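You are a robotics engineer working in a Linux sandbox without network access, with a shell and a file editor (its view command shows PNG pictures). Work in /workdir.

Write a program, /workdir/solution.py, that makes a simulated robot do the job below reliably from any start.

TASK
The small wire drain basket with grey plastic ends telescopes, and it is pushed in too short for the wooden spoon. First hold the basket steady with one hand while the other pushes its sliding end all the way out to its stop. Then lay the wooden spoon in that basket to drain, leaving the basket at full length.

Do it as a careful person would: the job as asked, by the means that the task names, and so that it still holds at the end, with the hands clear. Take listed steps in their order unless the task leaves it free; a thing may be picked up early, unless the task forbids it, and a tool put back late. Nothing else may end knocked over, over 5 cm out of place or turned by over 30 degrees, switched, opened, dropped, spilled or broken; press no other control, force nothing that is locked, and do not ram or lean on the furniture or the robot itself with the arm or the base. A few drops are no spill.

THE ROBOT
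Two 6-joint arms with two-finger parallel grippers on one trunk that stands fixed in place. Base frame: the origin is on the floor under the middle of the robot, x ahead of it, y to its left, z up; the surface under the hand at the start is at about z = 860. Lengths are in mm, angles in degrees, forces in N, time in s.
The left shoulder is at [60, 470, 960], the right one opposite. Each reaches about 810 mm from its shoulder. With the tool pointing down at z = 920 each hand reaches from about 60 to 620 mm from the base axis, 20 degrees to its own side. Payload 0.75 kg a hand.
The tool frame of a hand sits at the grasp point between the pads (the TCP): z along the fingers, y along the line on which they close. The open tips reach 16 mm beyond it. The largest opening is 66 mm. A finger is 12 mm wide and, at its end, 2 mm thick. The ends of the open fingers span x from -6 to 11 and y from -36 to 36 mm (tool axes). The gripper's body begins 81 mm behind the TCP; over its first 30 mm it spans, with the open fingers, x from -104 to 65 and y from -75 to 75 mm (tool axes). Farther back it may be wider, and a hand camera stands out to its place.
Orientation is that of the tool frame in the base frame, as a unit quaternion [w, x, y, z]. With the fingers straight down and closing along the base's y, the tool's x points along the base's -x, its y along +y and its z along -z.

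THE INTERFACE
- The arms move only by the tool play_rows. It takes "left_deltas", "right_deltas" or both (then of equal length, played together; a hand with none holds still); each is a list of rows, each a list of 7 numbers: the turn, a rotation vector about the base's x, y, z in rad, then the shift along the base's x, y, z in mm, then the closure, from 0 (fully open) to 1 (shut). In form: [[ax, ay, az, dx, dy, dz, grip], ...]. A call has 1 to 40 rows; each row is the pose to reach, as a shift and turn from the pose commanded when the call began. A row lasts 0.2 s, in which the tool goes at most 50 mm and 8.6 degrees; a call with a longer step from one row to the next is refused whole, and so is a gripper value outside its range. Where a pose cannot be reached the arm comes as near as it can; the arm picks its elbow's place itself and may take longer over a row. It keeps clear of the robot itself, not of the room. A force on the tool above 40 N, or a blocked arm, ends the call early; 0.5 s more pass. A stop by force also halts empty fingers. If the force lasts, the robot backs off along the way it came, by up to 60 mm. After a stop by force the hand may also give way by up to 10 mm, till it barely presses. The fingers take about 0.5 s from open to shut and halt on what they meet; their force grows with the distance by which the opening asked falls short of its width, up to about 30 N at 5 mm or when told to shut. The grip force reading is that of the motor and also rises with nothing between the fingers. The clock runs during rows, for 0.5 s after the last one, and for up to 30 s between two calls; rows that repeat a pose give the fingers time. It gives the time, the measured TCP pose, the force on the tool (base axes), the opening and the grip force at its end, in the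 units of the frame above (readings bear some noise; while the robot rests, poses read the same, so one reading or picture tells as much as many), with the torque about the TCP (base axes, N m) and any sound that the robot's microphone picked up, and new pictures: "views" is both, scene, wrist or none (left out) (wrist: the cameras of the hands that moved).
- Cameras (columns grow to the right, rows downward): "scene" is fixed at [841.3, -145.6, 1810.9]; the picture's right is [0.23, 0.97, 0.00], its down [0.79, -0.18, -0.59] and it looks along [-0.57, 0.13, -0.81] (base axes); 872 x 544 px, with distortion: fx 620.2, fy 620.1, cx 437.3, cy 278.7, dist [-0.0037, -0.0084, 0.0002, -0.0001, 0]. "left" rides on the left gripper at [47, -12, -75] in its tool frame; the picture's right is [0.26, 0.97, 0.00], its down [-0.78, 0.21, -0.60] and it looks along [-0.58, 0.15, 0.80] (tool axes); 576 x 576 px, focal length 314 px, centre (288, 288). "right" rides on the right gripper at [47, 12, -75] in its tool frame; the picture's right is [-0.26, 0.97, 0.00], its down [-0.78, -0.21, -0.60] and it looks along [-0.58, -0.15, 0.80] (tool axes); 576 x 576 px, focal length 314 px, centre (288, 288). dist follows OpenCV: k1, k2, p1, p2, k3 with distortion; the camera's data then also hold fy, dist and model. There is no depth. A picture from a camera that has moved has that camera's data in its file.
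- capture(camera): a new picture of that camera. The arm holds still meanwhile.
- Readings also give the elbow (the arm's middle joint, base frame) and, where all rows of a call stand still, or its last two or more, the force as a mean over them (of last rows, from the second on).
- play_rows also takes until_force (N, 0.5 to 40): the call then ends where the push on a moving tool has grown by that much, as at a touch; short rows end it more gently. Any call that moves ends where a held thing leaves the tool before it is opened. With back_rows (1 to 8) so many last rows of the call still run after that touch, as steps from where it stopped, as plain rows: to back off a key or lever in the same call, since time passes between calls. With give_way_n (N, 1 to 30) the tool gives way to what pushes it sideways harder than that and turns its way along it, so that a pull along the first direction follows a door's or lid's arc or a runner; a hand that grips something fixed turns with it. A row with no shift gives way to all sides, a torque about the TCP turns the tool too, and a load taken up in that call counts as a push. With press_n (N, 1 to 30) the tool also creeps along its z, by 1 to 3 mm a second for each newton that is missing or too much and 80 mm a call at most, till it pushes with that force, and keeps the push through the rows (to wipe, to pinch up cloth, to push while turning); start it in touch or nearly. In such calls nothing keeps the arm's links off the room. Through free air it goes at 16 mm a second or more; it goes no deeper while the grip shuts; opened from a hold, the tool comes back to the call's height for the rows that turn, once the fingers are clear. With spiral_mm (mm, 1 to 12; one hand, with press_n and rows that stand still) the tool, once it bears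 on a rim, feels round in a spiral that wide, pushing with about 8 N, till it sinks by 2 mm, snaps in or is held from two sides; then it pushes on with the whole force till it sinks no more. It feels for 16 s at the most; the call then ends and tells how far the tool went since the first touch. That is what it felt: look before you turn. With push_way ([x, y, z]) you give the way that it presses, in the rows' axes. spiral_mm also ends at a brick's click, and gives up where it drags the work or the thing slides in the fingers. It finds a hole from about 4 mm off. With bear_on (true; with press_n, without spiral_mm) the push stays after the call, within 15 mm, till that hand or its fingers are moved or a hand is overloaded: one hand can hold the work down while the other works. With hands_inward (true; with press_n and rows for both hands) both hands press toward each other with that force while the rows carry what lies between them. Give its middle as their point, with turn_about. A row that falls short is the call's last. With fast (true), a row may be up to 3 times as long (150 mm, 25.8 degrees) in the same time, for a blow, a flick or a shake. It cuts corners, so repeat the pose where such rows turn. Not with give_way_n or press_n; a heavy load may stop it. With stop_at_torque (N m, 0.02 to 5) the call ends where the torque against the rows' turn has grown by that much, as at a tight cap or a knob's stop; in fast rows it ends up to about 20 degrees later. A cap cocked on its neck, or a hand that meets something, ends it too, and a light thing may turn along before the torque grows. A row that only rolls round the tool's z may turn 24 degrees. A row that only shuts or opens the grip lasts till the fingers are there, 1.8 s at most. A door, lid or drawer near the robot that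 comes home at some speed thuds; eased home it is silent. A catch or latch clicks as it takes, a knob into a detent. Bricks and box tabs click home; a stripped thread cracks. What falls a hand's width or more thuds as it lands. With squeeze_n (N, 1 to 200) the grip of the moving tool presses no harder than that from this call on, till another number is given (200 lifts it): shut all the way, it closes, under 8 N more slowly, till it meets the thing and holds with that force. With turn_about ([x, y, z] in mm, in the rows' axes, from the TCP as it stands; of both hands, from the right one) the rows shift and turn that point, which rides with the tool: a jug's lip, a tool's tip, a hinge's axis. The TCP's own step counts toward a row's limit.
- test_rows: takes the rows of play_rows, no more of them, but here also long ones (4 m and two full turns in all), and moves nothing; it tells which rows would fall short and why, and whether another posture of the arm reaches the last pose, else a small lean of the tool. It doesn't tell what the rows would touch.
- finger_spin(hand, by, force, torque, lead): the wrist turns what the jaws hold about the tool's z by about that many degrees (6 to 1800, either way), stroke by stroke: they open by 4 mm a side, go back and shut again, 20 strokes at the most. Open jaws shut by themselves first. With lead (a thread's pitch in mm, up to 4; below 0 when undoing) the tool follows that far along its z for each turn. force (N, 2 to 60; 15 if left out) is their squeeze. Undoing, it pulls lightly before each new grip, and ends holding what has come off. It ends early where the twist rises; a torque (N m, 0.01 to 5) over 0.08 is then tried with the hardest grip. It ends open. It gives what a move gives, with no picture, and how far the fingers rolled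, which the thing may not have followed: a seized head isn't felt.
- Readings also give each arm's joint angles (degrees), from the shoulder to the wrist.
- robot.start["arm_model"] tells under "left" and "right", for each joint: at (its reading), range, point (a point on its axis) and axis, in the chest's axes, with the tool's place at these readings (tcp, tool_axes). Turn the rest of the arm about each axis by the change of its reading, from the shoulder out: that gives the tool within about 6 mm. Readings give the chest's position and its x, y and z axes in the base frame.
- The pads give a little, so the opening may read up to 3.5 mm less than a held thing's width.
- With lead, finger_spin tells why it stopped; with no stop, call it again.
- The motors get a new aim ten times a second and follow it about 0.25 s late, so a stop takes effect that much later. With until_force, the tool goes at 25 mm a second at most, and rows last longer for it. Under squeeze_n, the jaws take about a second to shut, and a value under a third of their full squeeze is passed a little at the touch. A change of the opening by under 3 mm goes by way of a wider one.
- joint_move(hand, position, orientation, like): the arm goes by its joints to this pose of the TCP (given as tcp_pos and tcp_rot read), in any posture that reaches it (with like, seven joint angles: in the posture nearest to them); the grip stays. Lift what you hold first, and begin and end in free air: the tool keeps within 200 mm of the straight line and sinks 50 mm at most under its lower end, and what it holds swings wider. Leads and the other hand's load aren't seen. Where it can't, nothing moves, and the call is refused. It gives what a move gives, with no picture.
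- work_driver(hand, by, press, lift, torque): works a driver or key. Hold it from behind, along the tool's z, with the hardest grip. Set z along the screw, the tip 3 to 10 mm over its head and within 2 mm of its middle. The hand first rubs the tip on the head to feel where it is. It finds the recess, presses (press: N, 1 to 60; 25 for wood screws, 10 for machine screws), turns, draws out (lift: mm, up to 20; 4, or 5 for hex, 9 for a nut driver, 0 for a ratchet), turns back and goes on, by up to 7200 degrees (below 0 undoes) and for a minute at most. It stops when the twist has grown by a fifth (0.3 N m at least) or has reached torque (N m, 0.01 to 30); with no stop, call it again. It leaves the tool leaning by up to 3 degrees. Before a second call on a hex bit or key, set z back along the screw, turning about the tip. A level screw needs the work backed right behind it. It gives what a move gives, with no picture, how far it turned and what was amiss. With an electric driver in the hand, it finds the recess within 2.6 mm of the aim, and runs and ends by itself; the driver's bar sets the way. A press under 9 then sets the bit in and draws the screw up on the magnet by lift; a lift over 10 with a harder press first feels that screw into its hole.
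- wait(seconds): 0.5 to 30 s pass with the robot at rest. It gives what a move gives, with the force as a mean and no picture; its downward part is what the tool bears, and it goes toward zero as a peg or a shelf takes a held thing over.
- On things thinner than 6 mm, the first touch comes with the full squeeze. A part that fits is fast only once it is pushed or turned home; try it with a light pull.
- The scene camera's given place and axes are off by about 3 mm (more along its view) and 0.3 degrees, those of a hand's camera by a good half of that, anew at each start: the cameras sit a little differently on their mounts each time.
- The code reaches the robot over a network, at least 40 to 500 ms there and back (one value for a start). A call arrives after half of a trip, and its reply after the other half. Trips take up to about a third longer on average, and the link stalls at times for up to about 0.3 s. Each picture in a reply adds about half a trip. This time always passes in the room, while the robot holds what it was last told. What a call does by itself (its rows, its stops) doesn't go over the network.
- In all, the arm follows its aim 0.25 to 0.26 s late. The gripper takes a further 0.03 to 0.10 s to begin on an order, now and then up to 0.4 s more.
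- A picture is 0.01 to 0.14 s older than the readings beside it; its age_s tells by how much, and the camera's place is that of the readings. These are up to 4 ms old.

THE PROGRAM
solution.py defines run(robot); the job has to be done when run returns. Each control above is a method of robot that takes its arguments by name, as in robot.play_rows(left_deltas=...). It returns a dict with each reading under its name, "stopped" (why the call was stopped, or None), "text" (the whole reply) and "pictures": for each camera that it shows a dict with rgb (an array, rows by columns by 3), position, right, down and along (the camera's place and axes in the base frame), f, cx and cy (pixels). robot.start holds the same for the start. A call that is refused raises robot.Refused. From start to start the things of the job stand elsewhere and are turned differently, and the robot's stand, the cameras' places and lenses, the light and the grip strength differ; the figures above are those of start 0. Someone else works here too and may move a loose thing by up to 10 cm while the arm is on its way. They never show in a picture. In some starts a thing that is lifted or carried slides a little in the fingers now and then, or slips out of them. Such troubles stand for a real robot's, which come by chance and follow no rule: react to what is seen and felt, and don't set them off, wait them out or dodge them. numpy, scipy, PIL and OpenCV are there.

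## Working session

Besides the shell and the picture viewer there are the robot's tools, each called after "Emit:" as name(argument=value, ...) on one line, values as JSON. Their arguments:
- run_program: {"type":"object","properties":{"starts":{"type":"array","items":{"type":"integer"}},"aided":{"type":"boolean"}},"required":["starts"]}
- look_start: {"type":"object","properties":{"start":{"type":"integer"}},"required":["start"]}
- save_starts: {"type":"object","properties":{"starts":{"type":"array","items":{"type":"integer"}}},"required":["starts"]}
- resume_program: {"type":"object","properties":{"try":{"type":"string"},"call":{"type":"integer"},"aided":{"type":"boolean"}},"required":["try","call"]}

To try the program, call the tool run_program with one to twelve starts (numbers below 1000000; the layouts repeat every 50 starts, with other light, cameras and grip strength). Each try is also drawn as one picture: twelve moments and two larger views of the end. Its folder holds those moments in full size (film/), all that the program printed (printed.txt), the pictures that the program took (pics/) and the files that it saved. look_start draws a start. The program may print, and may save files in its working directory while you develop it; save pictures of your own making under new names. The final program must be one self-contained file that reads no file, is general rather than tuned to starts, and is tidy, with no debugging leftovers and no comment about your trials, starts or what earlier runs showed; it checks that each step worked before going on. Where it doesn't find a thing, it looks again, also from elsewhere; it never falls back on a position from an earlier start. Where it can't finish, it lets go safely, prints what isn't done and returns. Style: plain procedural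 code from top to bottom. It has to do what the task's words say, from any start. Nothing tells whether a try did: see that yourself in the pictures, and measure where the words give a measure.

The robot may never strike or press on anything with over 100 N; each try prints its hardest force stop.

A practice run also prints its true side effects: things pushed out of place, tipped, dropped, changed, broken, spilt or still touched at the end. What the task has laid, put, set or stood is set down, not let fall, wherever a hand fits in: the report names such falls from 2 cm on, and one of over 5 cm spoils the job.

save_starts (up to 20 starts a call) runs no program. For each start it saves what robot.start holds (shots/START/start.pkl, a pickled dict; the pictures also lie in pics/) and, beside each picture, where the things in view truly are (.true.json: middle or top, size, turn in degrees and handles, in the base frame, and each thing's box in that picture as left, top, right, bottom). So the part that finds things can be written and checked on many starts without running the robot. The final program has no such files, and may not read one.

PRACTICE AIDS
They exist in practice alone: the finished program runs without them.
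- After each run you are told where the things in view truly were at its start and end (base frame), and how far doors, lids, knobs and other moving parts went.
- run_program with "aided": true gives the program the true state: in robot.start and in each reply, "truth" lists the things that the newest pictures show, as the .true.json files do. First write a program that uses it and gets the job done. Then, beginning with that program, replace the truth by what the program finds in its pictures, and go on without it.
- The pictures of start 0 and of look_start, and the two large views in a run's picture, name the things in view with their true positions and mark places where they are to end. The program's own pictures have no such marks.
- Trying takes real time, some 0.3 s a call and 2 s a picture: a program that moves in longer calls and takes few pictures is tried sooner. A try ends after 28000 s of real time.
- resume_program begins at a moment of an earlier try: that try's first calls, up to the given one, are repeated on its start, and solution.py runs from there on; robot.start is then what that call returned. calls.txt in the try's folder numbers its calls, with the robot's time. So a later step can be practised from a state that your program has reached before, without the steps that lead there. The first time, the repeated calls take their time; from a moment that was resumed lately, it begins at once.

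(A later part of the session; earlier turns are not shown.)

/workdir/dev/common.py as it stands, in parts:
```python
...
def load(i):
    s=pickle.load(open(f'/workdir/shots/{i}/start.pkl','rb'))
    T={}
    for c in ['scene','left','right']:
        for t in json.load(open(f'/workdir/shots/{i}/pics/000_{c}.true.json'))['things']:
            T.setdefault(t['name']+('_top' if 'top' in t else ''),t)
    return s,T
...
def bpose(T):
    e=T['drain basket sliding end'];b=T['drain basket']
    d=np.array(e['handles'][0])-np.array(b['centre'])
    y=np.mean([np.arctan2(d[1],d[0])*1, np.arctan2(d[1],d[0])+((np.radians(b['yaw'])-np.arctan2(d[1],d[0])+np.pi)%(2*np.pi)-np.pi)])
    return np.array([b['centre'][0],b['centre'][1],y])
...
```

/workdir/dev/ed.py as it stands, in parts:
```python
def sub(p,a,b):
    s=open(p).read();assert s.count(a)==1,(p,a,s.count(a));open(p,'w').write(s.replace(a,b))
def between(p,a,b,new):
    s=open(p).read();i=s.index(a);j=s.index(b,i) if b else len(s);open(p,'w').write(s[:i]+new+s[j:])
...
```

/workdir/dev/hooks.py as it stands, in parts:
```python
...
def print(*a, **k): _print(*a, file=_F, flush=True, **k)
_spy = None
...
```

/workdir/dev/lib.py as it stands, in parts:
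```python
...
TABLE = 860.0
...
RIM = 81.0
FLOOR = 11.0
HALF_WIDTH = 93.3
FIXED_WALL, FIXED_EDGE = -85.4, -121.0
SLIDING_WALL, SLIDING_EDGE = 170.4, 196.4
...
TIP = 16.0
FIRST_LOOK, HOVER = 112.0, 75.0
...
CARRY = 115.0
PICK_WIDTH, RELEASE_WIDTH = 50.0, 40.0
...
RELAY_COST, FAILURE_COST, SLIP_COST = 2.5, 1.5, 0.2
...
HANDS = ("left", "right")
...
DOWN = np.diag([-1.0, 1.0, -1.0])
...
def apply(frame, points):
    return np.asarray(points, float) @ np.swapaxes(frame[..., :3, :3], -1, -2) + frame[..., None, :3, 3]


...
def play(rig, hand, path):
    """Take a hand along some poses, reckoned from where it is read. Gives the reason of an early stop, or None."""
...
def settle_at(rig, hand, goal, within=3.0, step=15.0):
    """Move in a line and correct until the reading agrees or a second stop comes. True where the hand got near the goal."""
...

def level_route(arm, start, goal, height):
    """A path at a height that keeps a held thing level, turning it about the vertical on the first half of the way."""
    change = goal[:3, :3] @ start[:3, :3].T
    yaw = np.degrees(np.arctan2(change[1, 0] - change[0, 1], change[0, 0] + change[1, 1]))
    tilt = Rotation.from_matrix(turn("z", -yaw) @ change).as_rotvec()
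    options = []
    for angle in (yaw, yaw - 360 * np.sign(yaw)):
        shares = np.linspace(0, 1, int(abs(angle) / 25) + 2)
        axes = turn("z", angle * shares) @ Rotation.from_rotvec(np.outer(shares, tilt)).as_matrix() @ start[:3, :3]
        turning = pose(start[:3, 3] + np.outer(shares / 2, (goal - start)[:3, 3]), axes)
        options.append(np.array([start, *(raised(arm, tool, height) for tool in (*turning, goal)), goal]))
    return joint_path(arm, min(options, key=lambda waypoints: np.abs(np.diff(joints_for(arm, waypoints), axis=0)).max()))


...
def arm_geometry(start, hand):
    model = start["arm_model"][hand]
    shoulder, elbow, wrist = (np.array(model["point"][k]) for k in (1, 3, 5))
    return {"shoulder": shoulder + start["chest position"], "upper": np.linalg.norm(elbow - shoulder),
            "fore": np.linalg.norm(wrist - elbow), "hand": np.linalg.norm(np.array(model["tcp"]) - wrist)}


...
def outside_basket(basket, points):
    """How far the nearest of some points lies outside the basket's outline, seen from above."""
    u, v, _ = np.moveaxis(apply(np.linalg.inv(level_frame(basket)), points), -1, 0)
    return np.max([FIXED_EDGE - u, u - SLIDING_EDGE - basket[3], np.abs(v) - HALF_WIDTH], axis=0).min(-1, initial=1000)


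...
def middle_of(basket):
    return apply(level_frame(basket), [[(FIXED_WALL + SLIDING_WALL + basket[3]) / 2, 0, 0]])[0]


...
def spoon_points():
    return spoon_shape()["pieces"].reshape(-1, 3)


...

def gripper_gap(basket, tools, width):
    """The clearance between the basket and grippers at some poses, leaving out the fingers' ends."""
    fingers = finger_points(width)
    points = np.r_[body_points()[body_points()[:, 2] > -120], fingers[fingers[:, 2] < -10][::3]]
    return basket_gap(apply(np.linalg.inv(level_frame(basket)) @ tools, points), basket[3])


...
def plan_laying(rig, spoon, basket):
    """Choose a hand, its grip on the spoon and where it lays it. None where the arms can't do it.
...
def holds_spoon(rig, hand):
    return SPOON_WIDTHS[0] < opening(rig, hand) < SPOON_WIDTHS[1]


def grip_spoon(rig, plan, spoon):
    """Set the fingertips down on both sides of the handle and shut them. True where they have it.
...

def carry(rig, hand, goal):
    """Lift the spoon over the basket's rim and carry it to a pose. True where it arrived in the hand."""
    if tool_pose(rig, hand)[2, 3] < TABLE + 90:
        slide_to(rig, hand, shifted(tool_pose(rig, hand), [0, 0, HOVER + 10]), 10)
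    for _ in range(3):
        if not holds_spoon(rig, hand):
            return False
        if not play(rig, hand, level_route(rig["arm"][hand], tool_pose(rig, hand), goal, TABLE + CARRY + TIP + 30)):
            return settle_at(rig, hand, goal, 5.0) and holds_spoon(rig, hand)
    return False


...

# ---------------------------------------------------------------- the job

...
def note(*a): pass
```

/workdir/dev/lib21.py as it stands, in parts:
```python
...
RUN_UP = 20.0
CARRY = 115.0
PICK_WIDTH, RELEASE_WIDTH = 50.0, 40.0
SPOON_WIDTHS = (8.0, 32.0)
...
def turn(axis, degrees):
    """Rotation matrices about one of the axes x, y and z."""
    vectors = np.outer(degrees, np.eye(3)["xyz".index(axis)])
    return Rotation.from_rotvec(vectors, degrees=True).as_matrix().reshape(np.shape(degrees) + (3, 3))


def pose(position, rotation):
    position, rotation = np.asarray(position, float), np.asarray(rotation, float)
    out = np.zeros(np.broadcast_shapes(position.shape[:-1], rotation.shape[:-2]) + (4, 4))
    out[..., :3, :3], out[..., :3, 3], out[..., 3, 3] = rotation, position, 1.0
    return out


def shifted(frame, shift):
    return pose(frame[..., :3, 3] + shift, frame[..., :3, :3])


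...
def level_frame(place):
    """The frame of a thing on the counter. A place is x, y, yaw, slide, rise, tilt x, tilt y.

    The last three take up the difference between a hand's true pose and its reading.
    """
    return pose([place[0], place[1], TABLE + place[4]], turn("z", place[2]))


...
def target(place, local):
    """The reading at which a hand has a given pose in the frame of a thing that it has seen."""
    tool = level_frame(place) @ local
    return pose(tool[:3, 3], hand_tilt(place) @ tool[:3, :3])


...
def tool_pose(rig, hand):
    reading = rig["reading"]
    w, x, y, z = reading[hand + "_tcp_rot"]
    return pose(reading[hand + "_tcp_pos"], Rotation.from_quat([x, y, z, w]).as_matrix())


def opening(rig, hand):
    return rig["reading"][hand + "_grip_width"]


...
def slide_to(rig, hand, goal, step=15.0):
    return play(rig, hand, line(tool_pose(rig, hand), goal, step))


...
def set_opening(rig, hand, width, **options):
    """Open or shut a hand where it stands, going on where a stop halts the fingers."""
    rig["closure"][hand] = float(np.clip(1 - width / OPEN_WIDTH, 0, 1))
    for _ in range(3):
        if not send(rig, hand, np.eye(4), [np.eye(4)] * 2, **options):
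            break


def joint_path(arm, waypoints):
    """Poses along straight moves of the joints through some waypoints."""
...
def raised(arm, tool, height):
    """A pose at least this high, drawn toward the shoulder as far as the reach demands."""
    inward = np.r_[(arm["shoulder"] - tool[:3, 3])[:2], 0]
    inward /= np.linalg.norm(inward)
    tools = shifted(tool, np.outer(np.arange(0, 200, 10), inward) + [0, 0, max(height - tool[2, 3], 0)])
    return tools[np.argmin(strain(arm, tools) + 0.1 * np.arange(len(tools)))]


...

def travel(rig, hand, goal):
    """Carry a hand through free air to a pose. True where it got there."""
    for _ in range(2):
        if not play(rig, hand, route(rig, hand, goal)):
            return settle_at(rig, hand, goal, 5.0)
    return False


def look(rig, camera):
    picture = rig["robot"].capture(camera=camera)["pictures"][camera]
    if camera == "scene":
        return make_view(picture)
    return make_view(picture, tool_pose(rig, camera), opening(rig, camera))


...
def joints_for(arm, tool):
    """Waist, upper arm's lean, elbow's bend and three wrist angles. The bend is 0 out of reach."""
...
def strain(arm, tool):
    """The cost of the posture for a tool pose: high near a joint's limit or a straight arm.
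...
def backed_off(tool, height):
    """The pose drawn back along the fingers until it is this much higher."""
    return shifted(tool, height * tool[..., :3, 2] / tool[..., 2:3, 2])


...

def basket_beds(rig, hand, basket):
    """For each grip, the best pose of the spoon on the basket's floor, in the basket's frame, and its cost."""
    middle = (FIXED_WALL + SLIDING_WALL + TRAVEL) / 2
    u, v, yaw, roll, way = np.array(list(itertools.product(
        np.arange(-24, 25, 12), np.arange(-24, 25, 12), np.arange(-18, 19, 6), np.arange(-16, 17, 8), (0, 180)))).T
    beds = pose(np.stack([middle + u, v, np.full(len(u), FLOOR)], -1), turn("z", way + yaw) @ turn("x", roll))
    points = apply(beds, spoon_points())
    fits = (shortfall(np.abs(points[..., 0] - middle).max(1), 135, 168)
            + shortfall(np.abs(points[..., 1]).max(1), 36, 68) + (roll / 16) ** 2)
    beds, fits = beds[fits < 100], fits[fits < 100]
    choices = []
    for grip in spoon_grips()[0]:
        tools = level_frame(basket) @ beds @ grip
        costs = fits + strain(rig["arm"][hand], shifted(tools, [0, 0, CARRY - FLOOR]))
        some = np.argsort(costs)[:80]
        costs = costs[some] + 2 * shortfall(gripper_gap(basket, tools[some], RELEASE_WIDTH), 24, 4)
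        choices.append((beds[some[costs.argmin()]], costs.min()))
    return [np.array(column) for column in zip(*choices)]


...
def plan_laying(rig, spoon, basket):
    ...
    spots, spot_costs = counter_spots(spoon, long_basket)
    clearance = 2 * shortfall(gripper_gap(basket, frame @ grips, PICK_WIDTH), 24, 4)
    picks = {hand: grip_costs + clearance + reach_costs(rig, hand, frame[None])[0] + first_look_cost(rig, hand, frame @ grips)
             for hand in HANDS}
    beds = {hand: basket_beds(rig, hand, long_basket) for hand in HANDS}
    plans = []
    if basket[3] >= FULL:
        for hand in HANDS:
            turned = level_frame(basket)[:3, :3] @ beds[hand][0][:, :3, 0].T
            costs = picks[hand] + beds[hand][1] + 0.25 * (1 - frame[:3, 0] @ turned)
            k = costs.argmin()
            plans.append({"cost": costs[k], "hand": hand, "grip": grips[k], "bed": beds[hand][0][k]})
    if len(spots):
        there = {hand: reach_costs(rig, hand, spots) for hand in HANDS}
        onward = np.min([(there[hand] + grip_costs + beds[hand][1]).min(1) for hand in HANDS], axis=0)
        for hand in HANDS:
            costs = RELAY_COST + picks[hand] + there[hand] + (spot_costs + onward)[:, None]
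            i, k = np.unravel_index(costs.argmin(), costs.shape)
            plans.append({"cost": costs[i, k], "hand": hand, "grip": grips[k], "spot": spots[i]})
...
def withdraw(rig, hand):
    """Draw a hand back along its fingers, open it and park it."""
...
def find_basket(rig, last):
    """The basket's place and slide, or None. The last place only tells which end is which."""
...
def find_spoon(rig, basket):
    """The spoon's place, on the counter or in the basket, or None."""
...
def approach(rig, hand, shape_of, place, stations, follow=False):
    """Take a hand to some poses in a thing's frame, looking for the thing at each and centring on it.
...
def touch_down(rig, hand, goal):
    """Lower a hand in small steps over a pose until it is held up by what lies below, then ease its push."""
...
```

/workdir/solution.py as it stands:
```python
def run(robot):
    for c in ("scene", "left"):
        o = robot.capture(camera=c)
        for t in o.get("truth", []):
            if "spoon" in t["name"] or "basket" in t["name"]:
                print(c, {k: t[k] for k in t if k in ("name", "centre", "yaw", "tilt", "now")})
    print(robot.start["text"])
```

View /workdir/dev/m0.png

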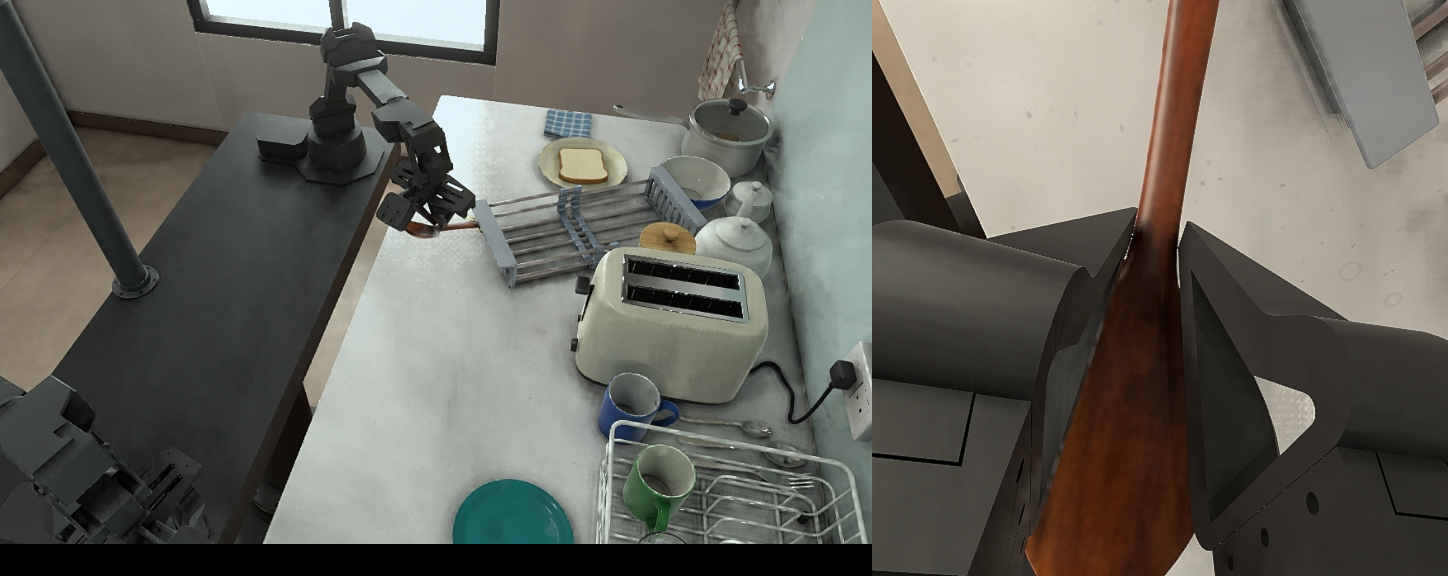

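```bash
cd /workdir; cat dev/mk.sh; cat dev/final.py; cat > dev/x_balance.py <<'E'

def do_job(rig):
    for hand in HANDS:
        withdraw(rig, hand)
    basket = find_basket(rig, None)
    for u, sq in ((-25, 2), (-15, 2), (-5, 2), (5, 2), (15, 2)):
        spoon = find_spoon(rig, basket)
        hand = 'left'
        axes = turn("y", -12) @ turn("z", 0) @ DOWN
        cands = [pose(np.array([u, 0, 1.5]) - TIP * a[:, 2], a) for a in (turn("y", t) @ turn("z", s) @ DOWN for t in (-12, 0, 12) for s in (0, 180))]
        grip = min(cands, key=lambda g: float(strain(rig['arm'][hand], shifted(level_frame(spoon) @ g, [0, 0, 75]))))
        set_opening(rig, hand, PICK_WIDTH, squeeze_n=200)
        place = approach(rig, hand, spoon_shape, spoon, [backed_off(grip, height) for height in (FIRST_LOOK, HOVER, 40)])
        touch_down(rig, hand, target(place, grip))
        set_opening(rig, hand, 0, squeeze_n=4)
        at = tool_pose(rig, hand)
        slide_to(rig, hand, shifted(at, [0, 0, 30]), 4)
        for sq in (4, 2.5, 1.5, 1):
            set_opening(rig, hand, 0, squeeze_n=sq)
            look(rig, 'scene')
            t = _spy.truth['wooden spoon']
            note('BAL', u, sq, tool_pose(rig, hand)[:3, 3] - at[:3, 3], opening(rig, hand), str(t), 'grip u', float((np.array(at[:3, 3] + TIP * at[:3, 2]) - t['centre']) @ level_frame(spoon)[:3, 0]))
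        look(rig, hand)
        slide_to(rig, hand, at, 4)
        set_opening(rig, hand, PICK_WIDTH, squeeze_n=200)
        withdraw(rig, hand)
E
sh dev/mk.sh; python3 - <<'E'
s=open('/workdir/solution.py').read()
open('/workdir/solution.py','w').write(s+open('/workdir/dev/x_balance.py').read())
E
```

```text
cd /workdir; cat src/[a-z]_*.py > dev/lib.py; echo 'def note(*a): pass' >> dev/lib.py; cat dev/lib.py dev/hooks.py > solution.py
import glob,re,ast
parts=[]
for f in sorted(glob.glob('src/[a-z]_*.py')):
    parts.append('\n'.join(l for l in open(f).read().split('\n') if not re.match(r'\s*note\(',l)).strip('\n'))
s='\n\n\n'.join(parts)+'\n'
tree=ast.parse(s)
names={n.id for n in ast.walk(tree) if isinstance(n,ast.Name) and isinstance(n.ctx,ast.Load)}
defs=[n.name for n in tree.body if isinstance(n,ast.FunctionDef)]+[t.id for n in tree.body if isinstance(n,ast.Assign) for x in n.targets for t in ast.walk(x) if isinstance(t,ast.Name)]
print('unused',[d for d in defs if d not in names],'lines',s.count('\n'),'longest',max(map(len,s.split('\n'))), 'note' in names)
open('solution.py','w').write(s)
```

Emit:
run_program(starts=[0], aided=true)

```text
start 0: the program ran to its end; ended at 305 s after 180 calls; force stops 0; side effects: none; picture: runs/025_start0/film.png
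truly, at the start (base frame, mm): drain basket middle [451.0, 157.0, 900.0], turned 104.0 degrees; drain basket sliding end middle [427.0, 253.0, 894.0], slid to -0.0 (shut 0.0, open 110.0); wooden spoon middle [246.0, -112.0, 869.0], turned -85.0 degrees; drain basket top [441.0, 198.0, 871.0], turned 104.0 degrees; small plate middle [547.0, -400.0, 876.0], turned -160.0 degrees; small plate middle [548.0, -400.0, 870.0], turned 180.0 degrees; slice of bread middle [580.0, 466.0, 873.0]; bread plate middle [580.0, 465.0, 870.0], turned 180.0 degrees
truly, at the end (base frame, mm): drain basket middle [451.0, 157.0, 900.0], turned 104.0 degrees; drain basket sliding end middle [427.0, 253.0, 894.0], slid to -0.0 (shut 0.0, open 110.0); wooden spoon middle [236.0, -113.0, 869.0], turned -87.0 degrees; drain basket top [441.0, 198.0, 871.0], turned 104.0 degrees; small plate middle [547.0, -400.0, 876.0], turned -160.0 degrees; small plate middle [548.0, -400.0, 870.0], turned 180.0 degrees; slice of bread middle [580.0, 466.0, 873.0]; bread plate middle [580.0, 465.0, 870.0], turned 180.0 degrees; dishcloth middle [534.0, 631.0, 863.0]
truly, parts that move: drain basket sliding end slides from 0 (shut) to 110 (open) mm: -0 at the start, -0 to -0 on the way, -0 at the end; tea drawer slides from 0 (shut) to 420 (open) mm: 0 at the start, 0 to 0 on the way, 0 at the end
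```

```bash
cd /workdir; grep BAL runs/025_start0/debug.txt | sed -e "s/'name': 'wooden spoon', //" -e "s/'size': \[[^]]*\], //" -e "s/'box': \[[^]]*\]//" | cut -c1-200
```

```text
BAL -25 4 [7.8 3.6 26.7] 17.10 {'centre': [243.0, -109.0, 894.0], 'yaw': -86.0, 'tilt': 0, 'foot_top_z': [884.0, 905.0]} grip u -30.21  | B451,157,104,-0 S243,-109,894,-86,0
BAL -25 2.50 [7.7 3.4 27.4] 17.10 {'centre': [243.0, -109.0, 895.0], 'yaw': -86.0, 'tilt': 0, 'foot_top_z': [885.0, 906.0]} grip u -30.21  | B451,157,104,-0 S243,-109,895,-86,0
BAL -25 1.50 [8.2 3.3 28.2] 17.10 {'centre': [243.0, -109.0, 896.0], 'yaw': -86.0, 'tilt': 1, 'foot_top_z': [885.0, 907.0]} grip u -30.21  | B451,157,104,-0 S243,-109,896,-86,1
BAL -25 1 [8.2 3.3 28.8] 17.10 {'centre': [243.0, -109.0, 897.0], 'yaw': -86.0, 'tilt': 1, 'foot_top_z': [886.0, 907.0]} grip u -30.21  | B451,157,104,-0 S243,-109,897,-86,1
BAL -15 4 [1.0 1.5 28.4] 17.00 {'centre': [237.0, -111.0, 898.0], 'yaw': -85.0, 'tilt': 0, 'foot_top_z': [887.0, 908.0]} grip u -23.07  | B451,157,104,-0 S237,-111,898,-85,0
BAL -15 2.50 [1.2 1.3 29.4] 17.00 {'centre': [238.0, -111.0, 898.0], 'yaw': -85.0, 'tilt': 0, 'foot_top_z': [888.0, 909.0]} grip u -23.16  | B451,157,104,-0 S238,-111,898,-85,0
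BAL -15 1.50 [1.5 1.0 30.0] 17.00 {'centre': [238.0, -111.0, 899.0], 'yaw': -85.0, 'tilt': 0, 'foot_top_z': [889.0, 910.0]} grip u -23.16  | B451,157,104,-0 S238,-111,899,-85,0
BAL -15 1 [1.4 1.1 30.6] 17.10 {'centre': [238.0, -111.0, 900.0], 'yaw': -85.0, 'tilt': 0, 'foot_top_z': [890.0, 910.0]} grip u -23.16  | B451,157,104,-0 S238,-111,900,-85,0
BAL -5 4 [1.0 -0.2 32.1] 17.70 {'centre': [237.0, -114.0, 902.0], 'yaw': -86.0, 'tilt': 0, 'foot_top_z': [891.0, 912.0]} grip u -15.83  | B451,157,104,-0 S237,-114,902,-86,0
BAL -5 2.50 [1.0 -0.6 32.6] 17.70 {'centre': [237.0, -114.0, 902.0], 'yaw': -86.0, 'tilt': 0, 'foot_top_z': [892.0, 913.0]} grip u -15.83 
BAL -5 1.50 [1.2 -0.3 33.2] 17.70 {'centre': [237.0, -114.0, 903.0], 'yaw': -86.0, 'tilt': 1, 'foot_top_z': [892.0, 913.0]} grip u -15.83  | B451,157,104,-0 S237,-114,903,-86,1
BAL -5 1 [1.2 -0.6 35.3] 17.70 {'centre': [237.0, -114.0, 905.0], 'yaw': -86.0, 'tilt': 1, 'foot_top_z': [894.0, 916.0]} grip u -15.83  | B451,157,104,-0 S237,-114,905,-86,1
BAL 5 4 [-0.2 0.4 28.8] 17.60 {'centre': [236.0, -113.0, 898.0], 'yaw': -86.0, 'tilt': 0, 'foot_top_z': [889.0, 908.0]} grip u -4.77  | B451,157,104,-0 S236,-113,898,-86,0
BAL 5 2.50 [-0.2 0.3 29.6] 17.60 {'centre': [236.0, -114.0, 899.0], 'yaw': -86.0, 'tilt': 0, 'foot_top_z': [889.0, 909.0]} grip u -5.77  | B451,157,104,-0 S236,-114,899,-86,0
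BAL 5 1.50 [0.1 0.1 30.4] 17.60 {'centre': [236.0, -114.0, 900.0], 'yaw': -86.0, 'tilt': 0, 'foot_top_z': [890.0, 910.0]} grip u -5.77  | B451,157,104,-0 S236,-114,900,-86,0
BAL 5 1 [0.3 0.0 32.8] 17.60 {'centre': [236.0, -114.0, 902.0], 'yaw': -86.0, 'tilt': 0, 'foot_top_z': [892.0, 913.0]} grip u -5.77  | B451,157,104,-0 S236,-114,902,-86,0
BAL 15 4 [2.5 0.4 30.6] 17.40 {'centre': [237.0, -113.0, 900.0], 'yaw': -87.0, 'tilt': 1, 'foot_top_z': [889.0, 910.0]} grip u 5.91  | B451,157,104,-0 S237,-113,900,-87,1
BAL 15 2.50 [2.7 0.3 30.7] 17.40 {'centre': [237.0, -113.0, 900.0], 'yaw': -87.0, 'tilt': 1, 'foot_top_z': [889.0, 910.0]} grip u 5.91 
BAL 15 1.50 [2.9 0.3 30.7] 17.40 {'centre': [237.0, -113.0, 900.0], 'yaw': -87.0, 'tilt': 1, 'foot_top_z': [889.0, 910.0]} grip u 5.91 
BAL 15 1 [3.0 0.3 30.7] 17.40 {'centre': [237.0, -113.0, 900.0], 'yaw': -86.0, 'tilt': 1, 'foot_top_z': [889.0, 910.0]} grip u 5.91  | B451,157,104,-0 S237,-113,900,-86,1
```

```bash
cd /workdir; cat > solution.py <<'E'
def run(robot):
    def show():
        o = robot.capture(camera="left")
        for t in o.get("truth", []):
            if "spoon" in t["name"]:
                print({k: t[k] for k in t if k in ("centre", "yaw", "tilt", "foot_top_z")})
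    show()
    o = robot.play_rows(left_deltas=[[0, 0, 0, 0, 0, 20 * k, 1] for k in range(1, 5)]); print(o["time"], o["left_tcp_pos"], o["left_grip_width"], o["stopped"]); show()
    for n in range(12):
        s = 1 if n % 2 else -1
        o = robot.play_rows(left_deltas=[[0, 0, s * 0.05 * k, 0, s * 5 * k, 0, 1] for k in range(1, 7)]); print(o["time"], o["left_tcp_pos"], o["left_grip_width"], o["stopped"]); show()
E
```

```text
(no output)
```

Emit:
resume_program(try="023_start208", call=72, aided=true)

```text
start 208: the program ran to its end; ended at 213 s after 27 calls; force stops 0; side effects: wooden spoon was dropped, not set down; wooden spoon was let fall 13 cm into its place; picture: runs/026_start208/film.png
truly, at the start (base frame, mm): drain basket middle [491.0, 225.0, 900.0], turned 13.0 degrees; drain basket sliding end middle [587.0, 247.0, 894.0], slid to -0.0 (shut 0.0, open 110.0); wooden spoon middle [296.0, -61.0, 869.0], turned -99.0 degrees; drain basket top [532.0, 234.0, 871.0], turned 13.0 degrees; small plate middle [597.0, -350.0, 876.0], turned -160.0 degrees; small plate middle [598.0, -350.0, 870.0], turned 180.0 degrees
truly, at the end (base frame, mm): drain basket middle [473.0, 223.0, 900.0], turned 24.0 degrees; drain basket sliding end middle [664.0, 307.0, 894.0], slid to 110.0 (shut 0.0, open 110.0); wooden spoon middle [286.0, 27.0, 866.0], turned -146.0 degrees; drain basket top [511.0, 240.0, 871.0], turned 24.0 degrees; toaster browning dial middle [652.0, -10.0, 898.0], turned to 100.0 degrees (shut 0.0, open 250.0); toaster cancel button middle [655.0, 50.0, 898.0], slid to -0.0 (shut 0.0, open 2.0); toaster lever middle [761.0, 20.0, 986.0], slid to -0.0 (shut 0.0, open 76.0)
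truly, parts that move: drain basket sliding end slides from 0 (shut) to 110 (open) mm: -0 at the start, -0.3 to 110 on the way, 110 at the end; toaster lever slides from 0 (shut) to 76 (open) mm: -0 at the start, -0 to -0 on the way, -0 at the end; toaster cancel button slides from 0 (shut) to 2 (open) mm: -0 at the start, -0 to -0 on the way, -0 at the end; toaster browning dial turns from 0 (shut) to 250 (open) degrees: 100 at the start, 100 to 100 on the way, 100 at the end; tea drawer slides from 0 (shut) to 420 (open) mm: 0 at the start, 0 to 0 on the way, 0 at the end
{'centre': [315.0, -59.0, 948.0], 'yaw': -99.0, 'tilt': 1, 'foot_top_z': [937.0, 959.0]}
185.1 [329.0, -32.1, 1038.7] 0.0 None
{'centre': [289.0, 20.0, 873.0], 'yaw': -145.0, 'tilt': 129, 'foot_top_z': [824.0, 922.0]}
186.3 [329.6, -33.1, 1041.6] 0.0 stopped in row 1 (left hand): the held thing left the tool; the commanded pose is now the measured one
{'centre': [286.0, 27.0, 866.0], 'yaw': -146.0, 'tilt': 178, 'foot_top_z': [850.0, 881.0]}
188.7 [328.6, -5.3, 1032.2] 0.0 None
{'centre': [286.0, 27.0, 866.0], 'yaw': -146.0, 'tilt': 178, 'foot_top_z': [850.0, 881.0]}
191.2 [330.3, -31.3, 1051.2] 0.0 None
{'centre': [286.0, 27.0, 866.0], 'yaw': -146.0, 'tilt': 178, 'foot_top_z': [850.0, 881.0]}
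193.6 [329.3, -5.8, 1032.6] 0.0 None
{'centre': [286.0, 27.0, 866.0], 'yaw': -146.0, 'tilt': 178, 'foot_top_z': [850.0, 881.0]}
195.9 [329.9, -30.7, 1050.1] 0.0 None
{'centre': [286.0, 27.0, 866.0], 'yaw': -146.0, 'tilt': 178, 'foot_top_z': [850.0, 881.0]}
198.3 [329.3, -5.9, 1032.6] 0.0 None
{'centre': [286.0, 27.0, 866.0], 'yaw': -146.0, 'tilt': 178, 'foot_top_z': [850.0, 881.0]}
200.7 [330.6, -32.0, 1054.7] 0.0 None
{'centre': [286.0, 27.0, 866.0], 'yaw': -146.0, 'tilt': 178, 'foot_top_z': [850.0, 881.0]}
203.0 [328.7, -5.7, 1032.3] 0.0 None
{'centre': [286.0, 27.0, 866.0], 'yaw': -146.0, 'tilt': 178, 'foot_top_z': [850.0, 881.0]}
205.3 [330.9, -31.5, 1051.3] 0.0 None
{'centre': [286.0, 27.0, 866.0], 'yaw': -146.0, 'tilt': 178, 'foot_top_z': [850.0, 881.0]}
207.7 [329.2, -5.9, 1033.1] 0.0 None
{'centre': [286.0, 27.0, 866.0], 'yaw': -146.0, 'tilt': 178, 'foot_top_z': [850.0, 881.0]}
210.1 [330.8, -31.1, 1053.8] 0.0 None
{'centre': [286.0, 27.0, 866.0], 'yaw': -146.0, 'tilt': 178, 'foot_top_z': [850.0, 881.0]}
212.4 [329.3, -5.0, 1032.3] 0.0 None
{'centre': [286.0, 27.0, 866.0], 'yaw': -146.0, 'tilt': 178, 'foot_top_z': [850.0, 881.0]}
```

```bash
cd /workdir; cat $(ls -d runs/026*)/printed.txt
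```

```text
{'centre': [315.0, -59.0, 948.0], 'yaw': -99.0, 'tilt': 1, 'foot_top_z': [937.0, 959.0]}
185.1 [329.0, -32.1, 1038.7] 0.0 None
{'centre': [289.0, 20.0, 873.0], 'yaw': -145.0, 'tilt': 129, 'foot_top_z': [824.0, 922.0]}
186.3 [329.6, -33.1, 1041.6] 0.0 stopped in row 1 (left hand): the held thing left the tool; the commanded pose is now the measured one
{'centre': [286.0, 27.0, 866.0], 'yaw': -146.0, 'tilt': 178, 'foot_top_z': [850.0, 881.0]}
188.7 [328.6, -5.3, 1032.2] 0.0 None
{'centre': [286.0, 27.0, 866.0], 'yaw': -146.0, 'tilt': 178, 'foot_top_z': [850.0, 881.0]}
191.2 [330.3, -31.3, 1051.2] 0.0 None
{'centre': [286.0, 27.0, 866.0], 'yaw': -146.0, 'tilt': 178, 'foot_top_z': [850.0, 881.0]}
193.6 [329.3, -5.8, 1032.6] 0.0 None
{'centre': [286.0, 27.0, 866.0], 'yaw': -146.0, 'tilt': 178, 'foot_top_z': [850.0, 881.0]}
195.9 [329.9, -30.7, 1050.1] 0.0 None
{'centre': [286.0, 27.0, 866.0], 'yaw': -146.0, 'tilt': 178, 'foot_top_z': [850.0, 881.0]}
198.3 [329.3, -5.9, 1032.6] 0.0 None
{'centre': [286.0, 27.0, 866.0], 'yaw': -146.0, 'tilt': 178, 'foot_top_z': [850.0, 881.0]}
200.7 [330.6, -32.0, 1054.7] 0.0 None
{'centre': [286.0, 27.0, 866.0], 'yaw': -146.0, 'tilt': 178, 'foot_top_z': [850.0, 881.0]}
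203.0 [328.7, -5.7, 1032.3] 0.0 None
{'centre': [286.0, 27.0, 866.0], 'yaw': -146.0, 'tilt': 178, 'foot_top_z': [850.0, 881.0]}
205.3 [330.9, -31.5, 1051.3] 0.0 None
{'centre': [286.0, 27.0, 866.0], 'yaw': -146.0, 'tilt': 178, 'foot_top_z': [850.0, 881.0]}
207.7 [329.2, -5.9, 1033.1] 0.0 None
{'centre': [286.0, 27.0, 866.0], 'yaw': -146.0, 'tilt': 178, 'foot_top_z': [850.0, 881.0]}
210.1 [330.8, -31.1, 1053.8] 0.0 None
{'centre': [286.0, 27.0, 866.0], 'yaw': -146.0, 'tilt': 178, 'foot_top_z': [850.0, 881.0]}
212.4 [329.3, -5.0, 1032.3] 0.0 None
{'centre': [286.0, 27.0, 866.0], 'yaw': -146.0, 'tilt': 178, 'foot_top_z': [850.0, 881.0]}
```

```bash
cd /workdir; rm -rf src_023; cp -r src src_023; cat dev/ed.py; cat dev/drop.py; cat > dev/t_droop.py <<'E'
import sys,time; sys.path.insert(0,'dev')
from common import *
from lib import *
import inspect
rng=np.random.default_rng(int(sys.argv[1]));rows=[]
NEW='held' in inspect.signature(level_route).parameters
def check(rig,p,sp,b):
    arm=rig['arm'][p['hand']];pick=level_frame(sp)@p['grip']
    goal=level_frame(b)@shifted(p['bed']@p['grip'],[0,0,CARRY-FLOOR]) if 'bed' in p else shifted(p['spot']@p['grip'],[0,0,60])
    held=apply(np.linalg.inv(p['grip']),spoon_points())
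    if NEW:
        start=shifted(pick,way_out(arm,pick,held,b)+[0,0,LIFT]);path=level_route(arm,start,goal,held,b)
    else:
        start=shifted(pick,[np.clip(outside_basket(b,apply(pick,held))-35,0,20),0,85]);path=level_route(arm,start,goal,TABLE+CARRY+TIP+30)
    tol=90
    for t in range(0,90,3):
        hit=False
        for s in (-1,1):
            H=(held-[0,0,10])@turn('y',s*t).T+[0,0,10]
            P=apply(np.linalg.inv(level_frame(b))@path,H)
            far=SLIDING_EDGE+b[3];u,v,z=P[...,0],np.abs(P[...,1]),P[...,2]
            inb=(u>FIXED_EDGE-3)&(u<far+3)&(v<HALF_WIDTH+3)&(z<RIM+2)&((u<FIXED_WALL)|(u>SLIDING_WALL+b[3])|(v>79))
            hit|=inb.any()
        if hit: tol=t;break
    edge=sp0[0]-30
    risk=(np.exp(-np.maximum(path[:,0,3]-edge,0)/(0.4*(path[:,2,3]-TABLE)))).sum()
    F=path@np.linalg.inv(p['grip']);turned=abs(np.unwrap(np.arctan2(F[:,1,0],F[:,0,0]))[[0,-1]]@[-1,1])*57.3
    rows.append((tol,len(path),risk,turned,strain(arm,path).max(),p['cost'],'bed' in p,path[:,2,3].max()-TABLE))
    return f"{'B' if 'bed' in p else 's'}{p['cost']:.1f}(tol{tol},n{len(path)},r{risk:.0f},t{turned:.0f},st{strain(arm,path).max():.0f})"
for i in range(39-int(sys.argv[1]),-1,-2):
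    s,T=load(i);tr=bpose(T);t=T['wooden spoon'];sp0=t['centre']
    rig={'arm':{h:arm_geometry(s,h) for h in HANDS},'failed':{h:[] for h in HANDS}}
    b=np.array([tr[0],tr[1],np.degrees(tr[2]),110,0,0,0]);o=[]
    sp=np.array([*t['centre'][:2],t['yaw'],0,0,0,0.])
    if outside_basket(b,apply(level_frame(sp),spoon_points()))<12: continue
    x='';t0=time.time()
    for _ in range(3):
        p=plan_laying(rig,sp,b)
        if p is None: x+='NONE';break
        x+=check(rig,p,sp,b)
        if 'bed' in p: break
        sp=np.r_[p['spot'][:2,3],np.degrees(np.arctan2(p['spot'][1,0],p['spot'][0,0])),0,0,0,0]
    print(i,x,f'{time.time()-t0:.0f}s',flush=True)
R=np.array(rows,float);print('mean',R.mean(0).round(1),'min tol',np.sort(R[:,0])[:6])
E
sh dev/mk.sh; (OMP_NUM_THREADS=1 python3 dev/t_droop.py 0 > /tmp/d0 & OMP_NUM_THREADS=1 python3 dev/t_droop.py 1 > /tmp/d1; wait); cat /tmp/d0 /tmp/d1
```

```text
def sub(p,a,b):
    s=open(p).read();assert s.count(a)==1,(p,a,s.count(a));open(p,'w').write(s.replace(a,b))
def between(p,a,b,new):
    s=open(p).read();i=s.index(a);j=s.index(b,i) if b else len(s);open(p,'w').write(s[:i]+new+s[j:])
h='src/a_head.py';v='src/b_see.py';c='src/c_move.py';d='src/d_plan.py';e='src/e_plan2.py';f='src/f_job.py'

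_lay = lay_in_basket; _dropped = []
def lay_in_basket(rig, plan, basket):
    if _dropped: return _lay(rig, plan, basket)
    _dropped.append(1)
    k = int(abs(_spy.start['pictures']['scene']['position'][0])) % 4
    off = [pose([0,0,0],np.eye(3)), pose([-75,0,0],np.eye(3)), pose([0,45,0],np.eye(3)), pose([70,0,0],np.eye(3))][k]
    hand = plan['hand']
    carry(rig, hand, target(basket, shifted(off @ plan['bed'] @ plan['grip'], [0,0,CARRY-FLOOR])))
    set_opening(rig, hand, 45); note('dropped', k)
    return False
_holds = holds_spoon
39 B3.5(tol24,n13,r5,t15,st1) 3s
37 B3.7(tol27,n21,r9,t66,st1) 4s
35 B3.5(tol24,n10,r2,t12,st1) 4s
33 B2.1(tol24,n13,r3,t1,st0) 4s
29 s4.3(tol90,n10,r6,t15,st0)B1.6(tol24,n26,r7,t84,st0) 8s
27 s5.8(tol90,n11,r6,t0,st0)B1.3(tol24,n25,r7,t85,st0) 7s
25 s2.9(tol90,n10,r5,t15,st0)B0.2(tol27,n12,r3,t10,st0) 9s
21 B0.5(tol24,n13,r3,t17,st0) 4s
19 s3.8(tol90,n9,r4,t0,st0)B0.9(tol24,n11,r2,t12,st0) 8s
13 B1.4(tol24,n14,r3,t8,st1) 4s
11 B0.5(tol24,n13,r2,t11,st0) 4s
9 B2.3(tol24,n15,r3,t31,st1) 4s
7 B4.4(tol30,n11,r3,t4,st0) 3s
3 B2.0(tol24,n20,r7,t61,st1) 5s
1 B4.4(tol30,n10,r2,t4,st0) 4s
mean [ 38.8  14.1   4.2  23.8   0.3   2.6   0.8 161.8] min tol [24. 24. 24. 24. 24. 24.]
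38 B4.6(tol24,n31,r8,t148,st1) 4s
36 B4.1(tol27,n13,r4,t15,st1) 3s
34 B1.3(tol24,n12,r3,t13,st1) 4s
32 B1.5(tol24,n30,r10,t118,st0) 4s
30 B2.3(tol30,n11,r2,t1,st0) 4s
28 B0.7(tol27,n10,r2,t8,st0) 3s
26 s4.9(tol90,n11,r5,t15,st0)B1.1(tol27,n15,r6,t35,st0) 8s
24 s3.0(tol90,n11,r6,t15,st0)B0.4(tol27,n21,r5,t68,st0) 8s
22 B1.5(tol24,n32,r6,t102,st1) 4s
20 B1.5(tol24,n15,r3,t17,st1) 5s
18 B1.1(tol24,n12,r3,t10,st0) 4s
16 B1.2(tol24,n12,r2,t17,st0) 4s
12 B0.5(tol24,n17,r5,t6,st0) 4s
10 B3.8(tol30,n11,r3,t14,st0) 5s
8 B0.6(tol24,n50,r14,t242,st0) 4s
6 B0.4(tol24,n11,r2,t3,st0) 4s
4 B1.2(tol24,n12,r3,t17,st0) 4s
2 B5.4(tol24,n25,r9,t80,st0) 4s
0 B0.8(tol24,n17,r3,t9,st0) 5s
mean [ 31.4  18.    5.   45.4   0.3   2.    0.9 162.2] min tol [24. 24. 24. 24. 24. 24.]
```

```bash
cd /workdir; python3 - <<'E'
import sys; sys.path.insert(0,'dev')
from ed import *
sub(h,"CARRY = 115.0\n","LIFT, CARRY = 50.0, 115.0\nDROOP = 0.72\n")
between(c,"def level_route(","def travel(",'''def carrying_height(tool, held, basket):
    """The height at which some held points pass over the basket's rim even if they droop, or a low one away from it."""
    near = outside_basket(basket, apply(tool, held)[:, None]) < 40
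    if not near.any():
        return TABLE + TIP + LIFT
    return TABLE + TIP + RIM + DROOP * np.linalg.norm(held[near], axis=1).max()


def level_route(arm, start, goal, held, basket):
    """A path that keeps some held points level, turns them on the first half of the way and rises before the basket."""
    change = goal[:3, :3] @ start[:3, :3].T
    yaw = np.degrees(np.arctan2(change[1, 0] - change[0, 1], change[0, 0] + change[1, 1]))
    tilt = Rotation.from_matrix(turn("z", -yaw) @ change).as_rotvec()
    options = []
    for angle in (yaw, yaw - 360 * np.sign(yaw)):
        moved = np.r_[np.linspace(0, 0.5, int(abs(angle) / 20) + 3), 0.75, 1]
        turned = np.minimum(2 * moved, 1)
        axes = turn("z", angle * turned) @ Rotation.from_rotvec(np.outer(turned, tilt)).as_matrix() @ start[:3, :3]
        tools = pose(start[:3, 3] + np.outer(moved, (goal - start)[:3, 3]), axes)
        heights = np.maximum.accumulate([carrying_height(tool, held, basket) for tool in (*tools, goal)])[1:]
        options.append(np.array([start, *(raised(arm, tool, height) for tool, height in zip(tools, heights)), goal]))
    return joint_path(arm, min(options, key=lambda waypoints: np.abs(np.diff(joints_for(arm, waypoints), axis=0)).max()))


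''')
sub(e,'''def basket_beds(''','''def way_out(arm, tool, held, basket):
    """A short shift along the counter that takes some held points away from the basket and from the counter's edge."""
    shifts = np.array(list(itertools.product((0, 15, 30, 45), (0, -15, 15, -30, 30), [0.0])))
    room = outside_basket(basket, apply(shifted(tool, shifts), held))
    if room[0] < -45:
        return shifts[0]
    costs = strain(arm, shifted(tool, shifts + [0, 0, LIFT])) - np.minimum(room, 35) / 10 - shifts[:, 0] / 30 + np.abs(shifts[:, 1]) / 100
    return shifts[costs.argmin()]


def basket_beds(''')
sub(e,'''            turned = level_frame(basket)[:3, :3] @ beds[hand][0][:, :3, 0].T
            costs = picks[hand] + beds[hand][1] + 0.25 * (1 - frame[:3, 0] @ turned)
''','''            spins = joints_for(rig["arm"][hand], np.array([frame @ grips, level_frame(basket) @ beds[hand][0] @ grips]))[..., 5]
            costs = picks[hand] + beds[hand][1] + ((spins[1] - spins[0]) / 160) ** 2
''')
E
sh dev/mk.sh; (OMP_NUM_THREADS=1 python3 dev/t_droop.py 0 > /tmp/d0 & OMP_NUM_THREADS=1 python3 dev/t_droop.py 1 > /tmp/d1; wait); cat /tmp/d0 /tmp/d1
```

```text
39 B3.5(tol48,n18,r7,t15,st0) 3s
37 B3.8(tol51,n26,r9,t66,st0) 3s
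35 B3.4(tol48,n17,r5,t24,st1) 3s
33 B2.2(tol48,n19,r5,t5,st0) 2s
29 s4.3(tol90,n8,r2,t15,st0)B1.6(tol45,n31,r8,t84,st0) 6s
27 s5.8(tol90,n15,r6,t0,st0)B1.3(tol48,n31,r10,t85,st0) 5s
25 s2.9(tol90,n8,r2,t15,st0)B0.2(tol48,n16,r4,t10,st0) 6s
21 B0.5(tol48,n16,r4,t17,st0) 3s
19 s3.8(tol90,n6,r1,t0,st0)B0.9(tol48,n15,r3,t12,st0) 6s
13 B1.5(tol48,n19,r5,t8,st0) 3s
11 B0.6(tol48,n16,r4,t11,st0) 3s
9 B2.2(tol48,n17,r4,t31,st1) 3s
7 B4.4(tol48,n15,r4,t4,st0) 3s
3 B2.2(tol48,n21,r6,t61,st0) 3s
1 B4.4(tol48,n16,r4,t4,st0) 3s
mean [ 56.8  17.4   5.   24.6   0.2   2.6   0.8 186.3] min tol [45. 48. 48. 48. 48. 48.]
38 B5.1(tol48,n18,r4,t15,st1) 3s
36 B4.1(tol48,n16,r7,t15,st1) 2s
34 B1.4(tol48,n16,r4,t13,st0) 3s
32 B1.5(tol48,n34,r13,t118,st0) 3s
30 B2.3(tol48,n15,r4,t1,st0) 3s
28 B0.7(tol48,n14,r3,t8,st0) 3s
26 s4.9(tol90,n10,r2,t15,st0)B1.1(tol48,n19,r8,t35,st0) 5s
24 s3.0(tol90,n10,r2,t15,st0)B0.3(tol51,n27,r6,t68,st0) 6s
22 B1.4(tol48,n33,r2,t102,st0) 3s
20 B1.5(tol48,n19,r4,t17,st0) 3s
18 B1.1(tol48,n16,r5,t10,st0) 3s
16 B1.2(tol48,n16,r4,t17,st0) 3s
12 B0.6(tol48,n22,r7,t6,st0) 3s
10 B3.8(tol54,n15,r5,t14,st0) 3s
8 B0.7(tol48,n34,r6,t118,st0) 3s
6 B0.5(tol48,n16,r4,t3,st0) 3s
4 B1.2(tol48,n16,r4,t17,st0) 3s
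2 B5.5(tol51,n27,r7,t80,st1) 3s
0 B0.9(tol48,n22,r4,t9,st0) 3s
mean [ 52.6  19.8   5.   33.1   0.2   2.    0.9 196.9] min tol [48. 48. 48. 48. 48. 48.]
```

```bash
cd /workdir; python3 - <<'E'
import sys; sys.path.insert(0,'dev')
from ed import *
between(f,"def carry(","# ---------------------------------------------------------------- the job",'''def carry(rig, plan, basket, goal):
    """Carry the spoon to a pose of the hand. True where it arrived in the hand."""
    hand = plan["hand"]
    for _ in range(3):
        if not holds_spoon(rig, hand):
            return False
        if not play(rig, hand, level_route(rig["arm"][hand], tool_pose(rig, hand), goal, held_points(plan), basket)):
            return settle_at(rig, hand, goal, 5.0) and holds_spoon(rig, hand)
    return False


def lay_in_basket(rig, plan, basket):
    """Lower the held spoon until it rests on the basket's floor. True where it does."""
    hand, local = plan["hand"], plan["bed"] @ plan["grip"]
    stations = [shifted(local, [0, 0, height]) for height in (CARRY - FLOOR, 50)]
    if not carry(rig, plan, basket, target(basket, stations[0])):
        return False
    place = approach(rig, hand, basket_shape, basket, stations, follow=True)
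    return place is not None and holds_spoon(rig, hand) and touch_down(rig, hand, target(place, local)) and holds_spoon(rig, hand)


def lay_on_counter(rig, plan, basket, tool):
    return carry(rig, plan, basket, shifted(tool, [0, 0, LIFT])) and touch_down(rig, plan["hand"], tool)


def move_spoon(rig, plan, spoon, basket):
    """Take the spoon to its bed or its spot. True where it was set down there.

    If it is still held when a step fails, it is laid back where it was.
    """
    hand, laid, blame = plan["hand"], False, FAILURE_COST
    note('move', hand, plan['cost'], 'bed' in plan, plan['grip'][:3, 3], plan['grip'][:3, 2], plan.get('bed', plan.get('spot'))[:3, 3])
    if grip_spoon(rig, plan, spoon):
        picked_at = tool_pose(rig, hand)
        slide_to(rig, hand, shifted(picked_at, way_out(rig["arm"][hand], picked_at, held_points(plan), basket) + [0, 0, LIFT]), 10)
        note('lifted', opening(rig, hand))
        laid = lay_in_basket(rig, plan, basket) if "bed" in plan else lay_on_counter(rig, plan, basket, plan["spot"] @ plan["grip"])
        if not holds_spoon(rig, hand):
            blame = SLIP_COST
        elif not laid:
            lay_on_counter(rig, plan, basket, picked_at)
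    if not laid:
        rig["failed"][hand].append((level_frame(spoon) @ plan["grip"], blame))
    set_opening(rig, hand, RELEASE_WIDTH)
    note('released', laid)
    withdraw(rig, hand)
    return laid


''')
sub(e,'''def gripper_gap(''','''def held_points(plan):
    """Points over the spoon in the frame of the hand that holds it."""
    return apply(np.linalg.inv(plan["grip"]), spoon_points())


def gripper_gap(''')
E
cat > dev/t_near.py <<'E'
import sys,time; sys.path.insert(0,'dev')
from common import *
from lib import *
rng=np.random.default_rng(int(sys.argv[1]));n=bad=0
for i in range(39-int(sys.argv[1]),-1,-2):
    s,T=load(i);tr=bpose(T);t=T['wooden spoon'];edge=t['centre'][0]-30
    rig={'arm':{h:arm_geometry(s,h) for h in HANDS},'failed':{h:[] for h in HANDS}}
    b=np.array([tr[0],tr[1],np.degrees(tr[2]),110,0,0,0]);o=[]
    for k in range(3):
        for _ in range(5000):
            w=rng.uniform(0.1,0.9);xy=(1-w)*np.array(t['centre'][:2])+w*middle_of(b)[:2]+rng.normal(0,50,2)
            sp=np.array([*xy,t['yaw']+rng.uniform(-60,60),0,0,0,0.])
            P=apply(level_frame(sp),spoon_points());u,v,_=apply(np.linalg.inv(level_frame(b)),P).T
            gap=np.max([FIXED_WALL-8-u,u-SLIDING_WALL-118,np.abs(v)-HALF_WIDTH],0).min()
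            if 0<gap<20 and xy[0]>edge+10: break
        else: continue
        t0=time.time();p=plan_laying(rig,sp,b);n+=1;bad+=p is None
        o.append('NONE'+str(sp[:3].round()) if p is None else f"{p['hand'][0]}{'B' if 'bed' in p else 's'}{p['cost']:.0f}u{p['grip'][0,3]:.0f}")
    print(i,' '.join(o),f'{time.time()-t0:.0f}s',flush=True)
print(bad,n)
E
sh dev/mk.sh; (OMP_NUM_THREADS=1 python3 dev/t_near.py 0 > /tmp/d0 & OMP_NUM_THREADS=1 python3 dev/t_near.py 1 > /tmp/d1; wait); cat /tmp/d0 /tmp/d1
```

```text
39 lB6u-26 NONE[347. -73. -55.] lB1u-22 3s
37 lB6u-11 lB2u-23 lB2u-25 3s
35 lB4u-25 rB7u18 lB3u-23 3s
33 lB3u-23 lB3u-23 lB2u-18 3s
31 rB3u3 rB4u17 rB7u16 3s
29 lB12u16 NONE[486. -15. -16.] rs16u19 3s
27 lB5u-28 lB4u-26 rs12u-18 3s
25 lB2u-25 lB1u-23 lB1u-22 4s
23 NONE[ 239.  -21. -126.] NONE[ 217.  -44. -120.] NONE[ 248.   -5. -131.] 3s
21 lB2u-23 lB4u-26 lB3u-22 3s
19 lB2u-27 lB4u-25 lB3u-28 3s
17 lB2u-25 lB3u-27 lB3u-25 3s
15 rB6u-25 rB6u-23 lB6u-26 3s
13 lB1u-22 NONE[394. -87. -55.] lB2u-22 2s
11 lB2u-20 lB2u-22 lB1u-23 2s
9 lB3u-23 NONE[331. -42. -73.] lB4u-25 3s
7 lB2u-25 lB5u-29 lB4u-26 2s
5 NONE[ 342.  113. -101.] lB4u-23 lB1u-23 2s
3 lB1u-25 lB1u-18 lB2u-7 3s
1 rB5u3 NONE[394.  55. -90.] ls12u-23 4s
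9 60
38 NONE[ 399. -200.  -50.] rB5u18 NONE[ 375.  -94. -112.] 3s
36 lB4u-23 lB5u-28 NONE[ 411. -143.  -48.] 3s
34 rB4u17 lB1u-25 lB2u-25 3s
32 lB3u-25 lB3u-23 lB5u25 4s
30 rB3u2 lB6u-28 lB4u-26 3s
28 rB1u-17 rB1u-2 rB1u-17 3s
26 rs8u-20 rs5u-20 NONE[ 429. -111. -142.] 4s
24 lB1u-25 lB0u-20 lB2u-25 4s
22 lB5u-28 lB2u-25 lB1u-23 3s
20 lB1u-5 lB2u-23 lB1u-22 4s
18 lB2u-23 lB4u-23 rB6u33 3s
16 lB2u-22 lB2u-22 lB2u-23 3s
14 NONE[ 284.  -76. -101.] rB1u-23 rB8u-29 3s
12 lB1u-20 lB2u-23 NONE[365. 131. -87.] 2s
10 NONE[272. -96. -77.] lB1u-22 NONE[283. -97. -76.] 3s
8 lB1u-25 lB2u-23 lB1u-22 3s
6 lB2u-22 lB0u-22 NONE[389. -82. -61.] 2s
4 lB1u-23 lB5u-28 lB3u-23 3s
2 lB8u-14 lB8u-14 lB6u-11 3s
0 lB2u-5 rs8u2 NONE[ 459.  -19. -139.] 3s
10 60
```

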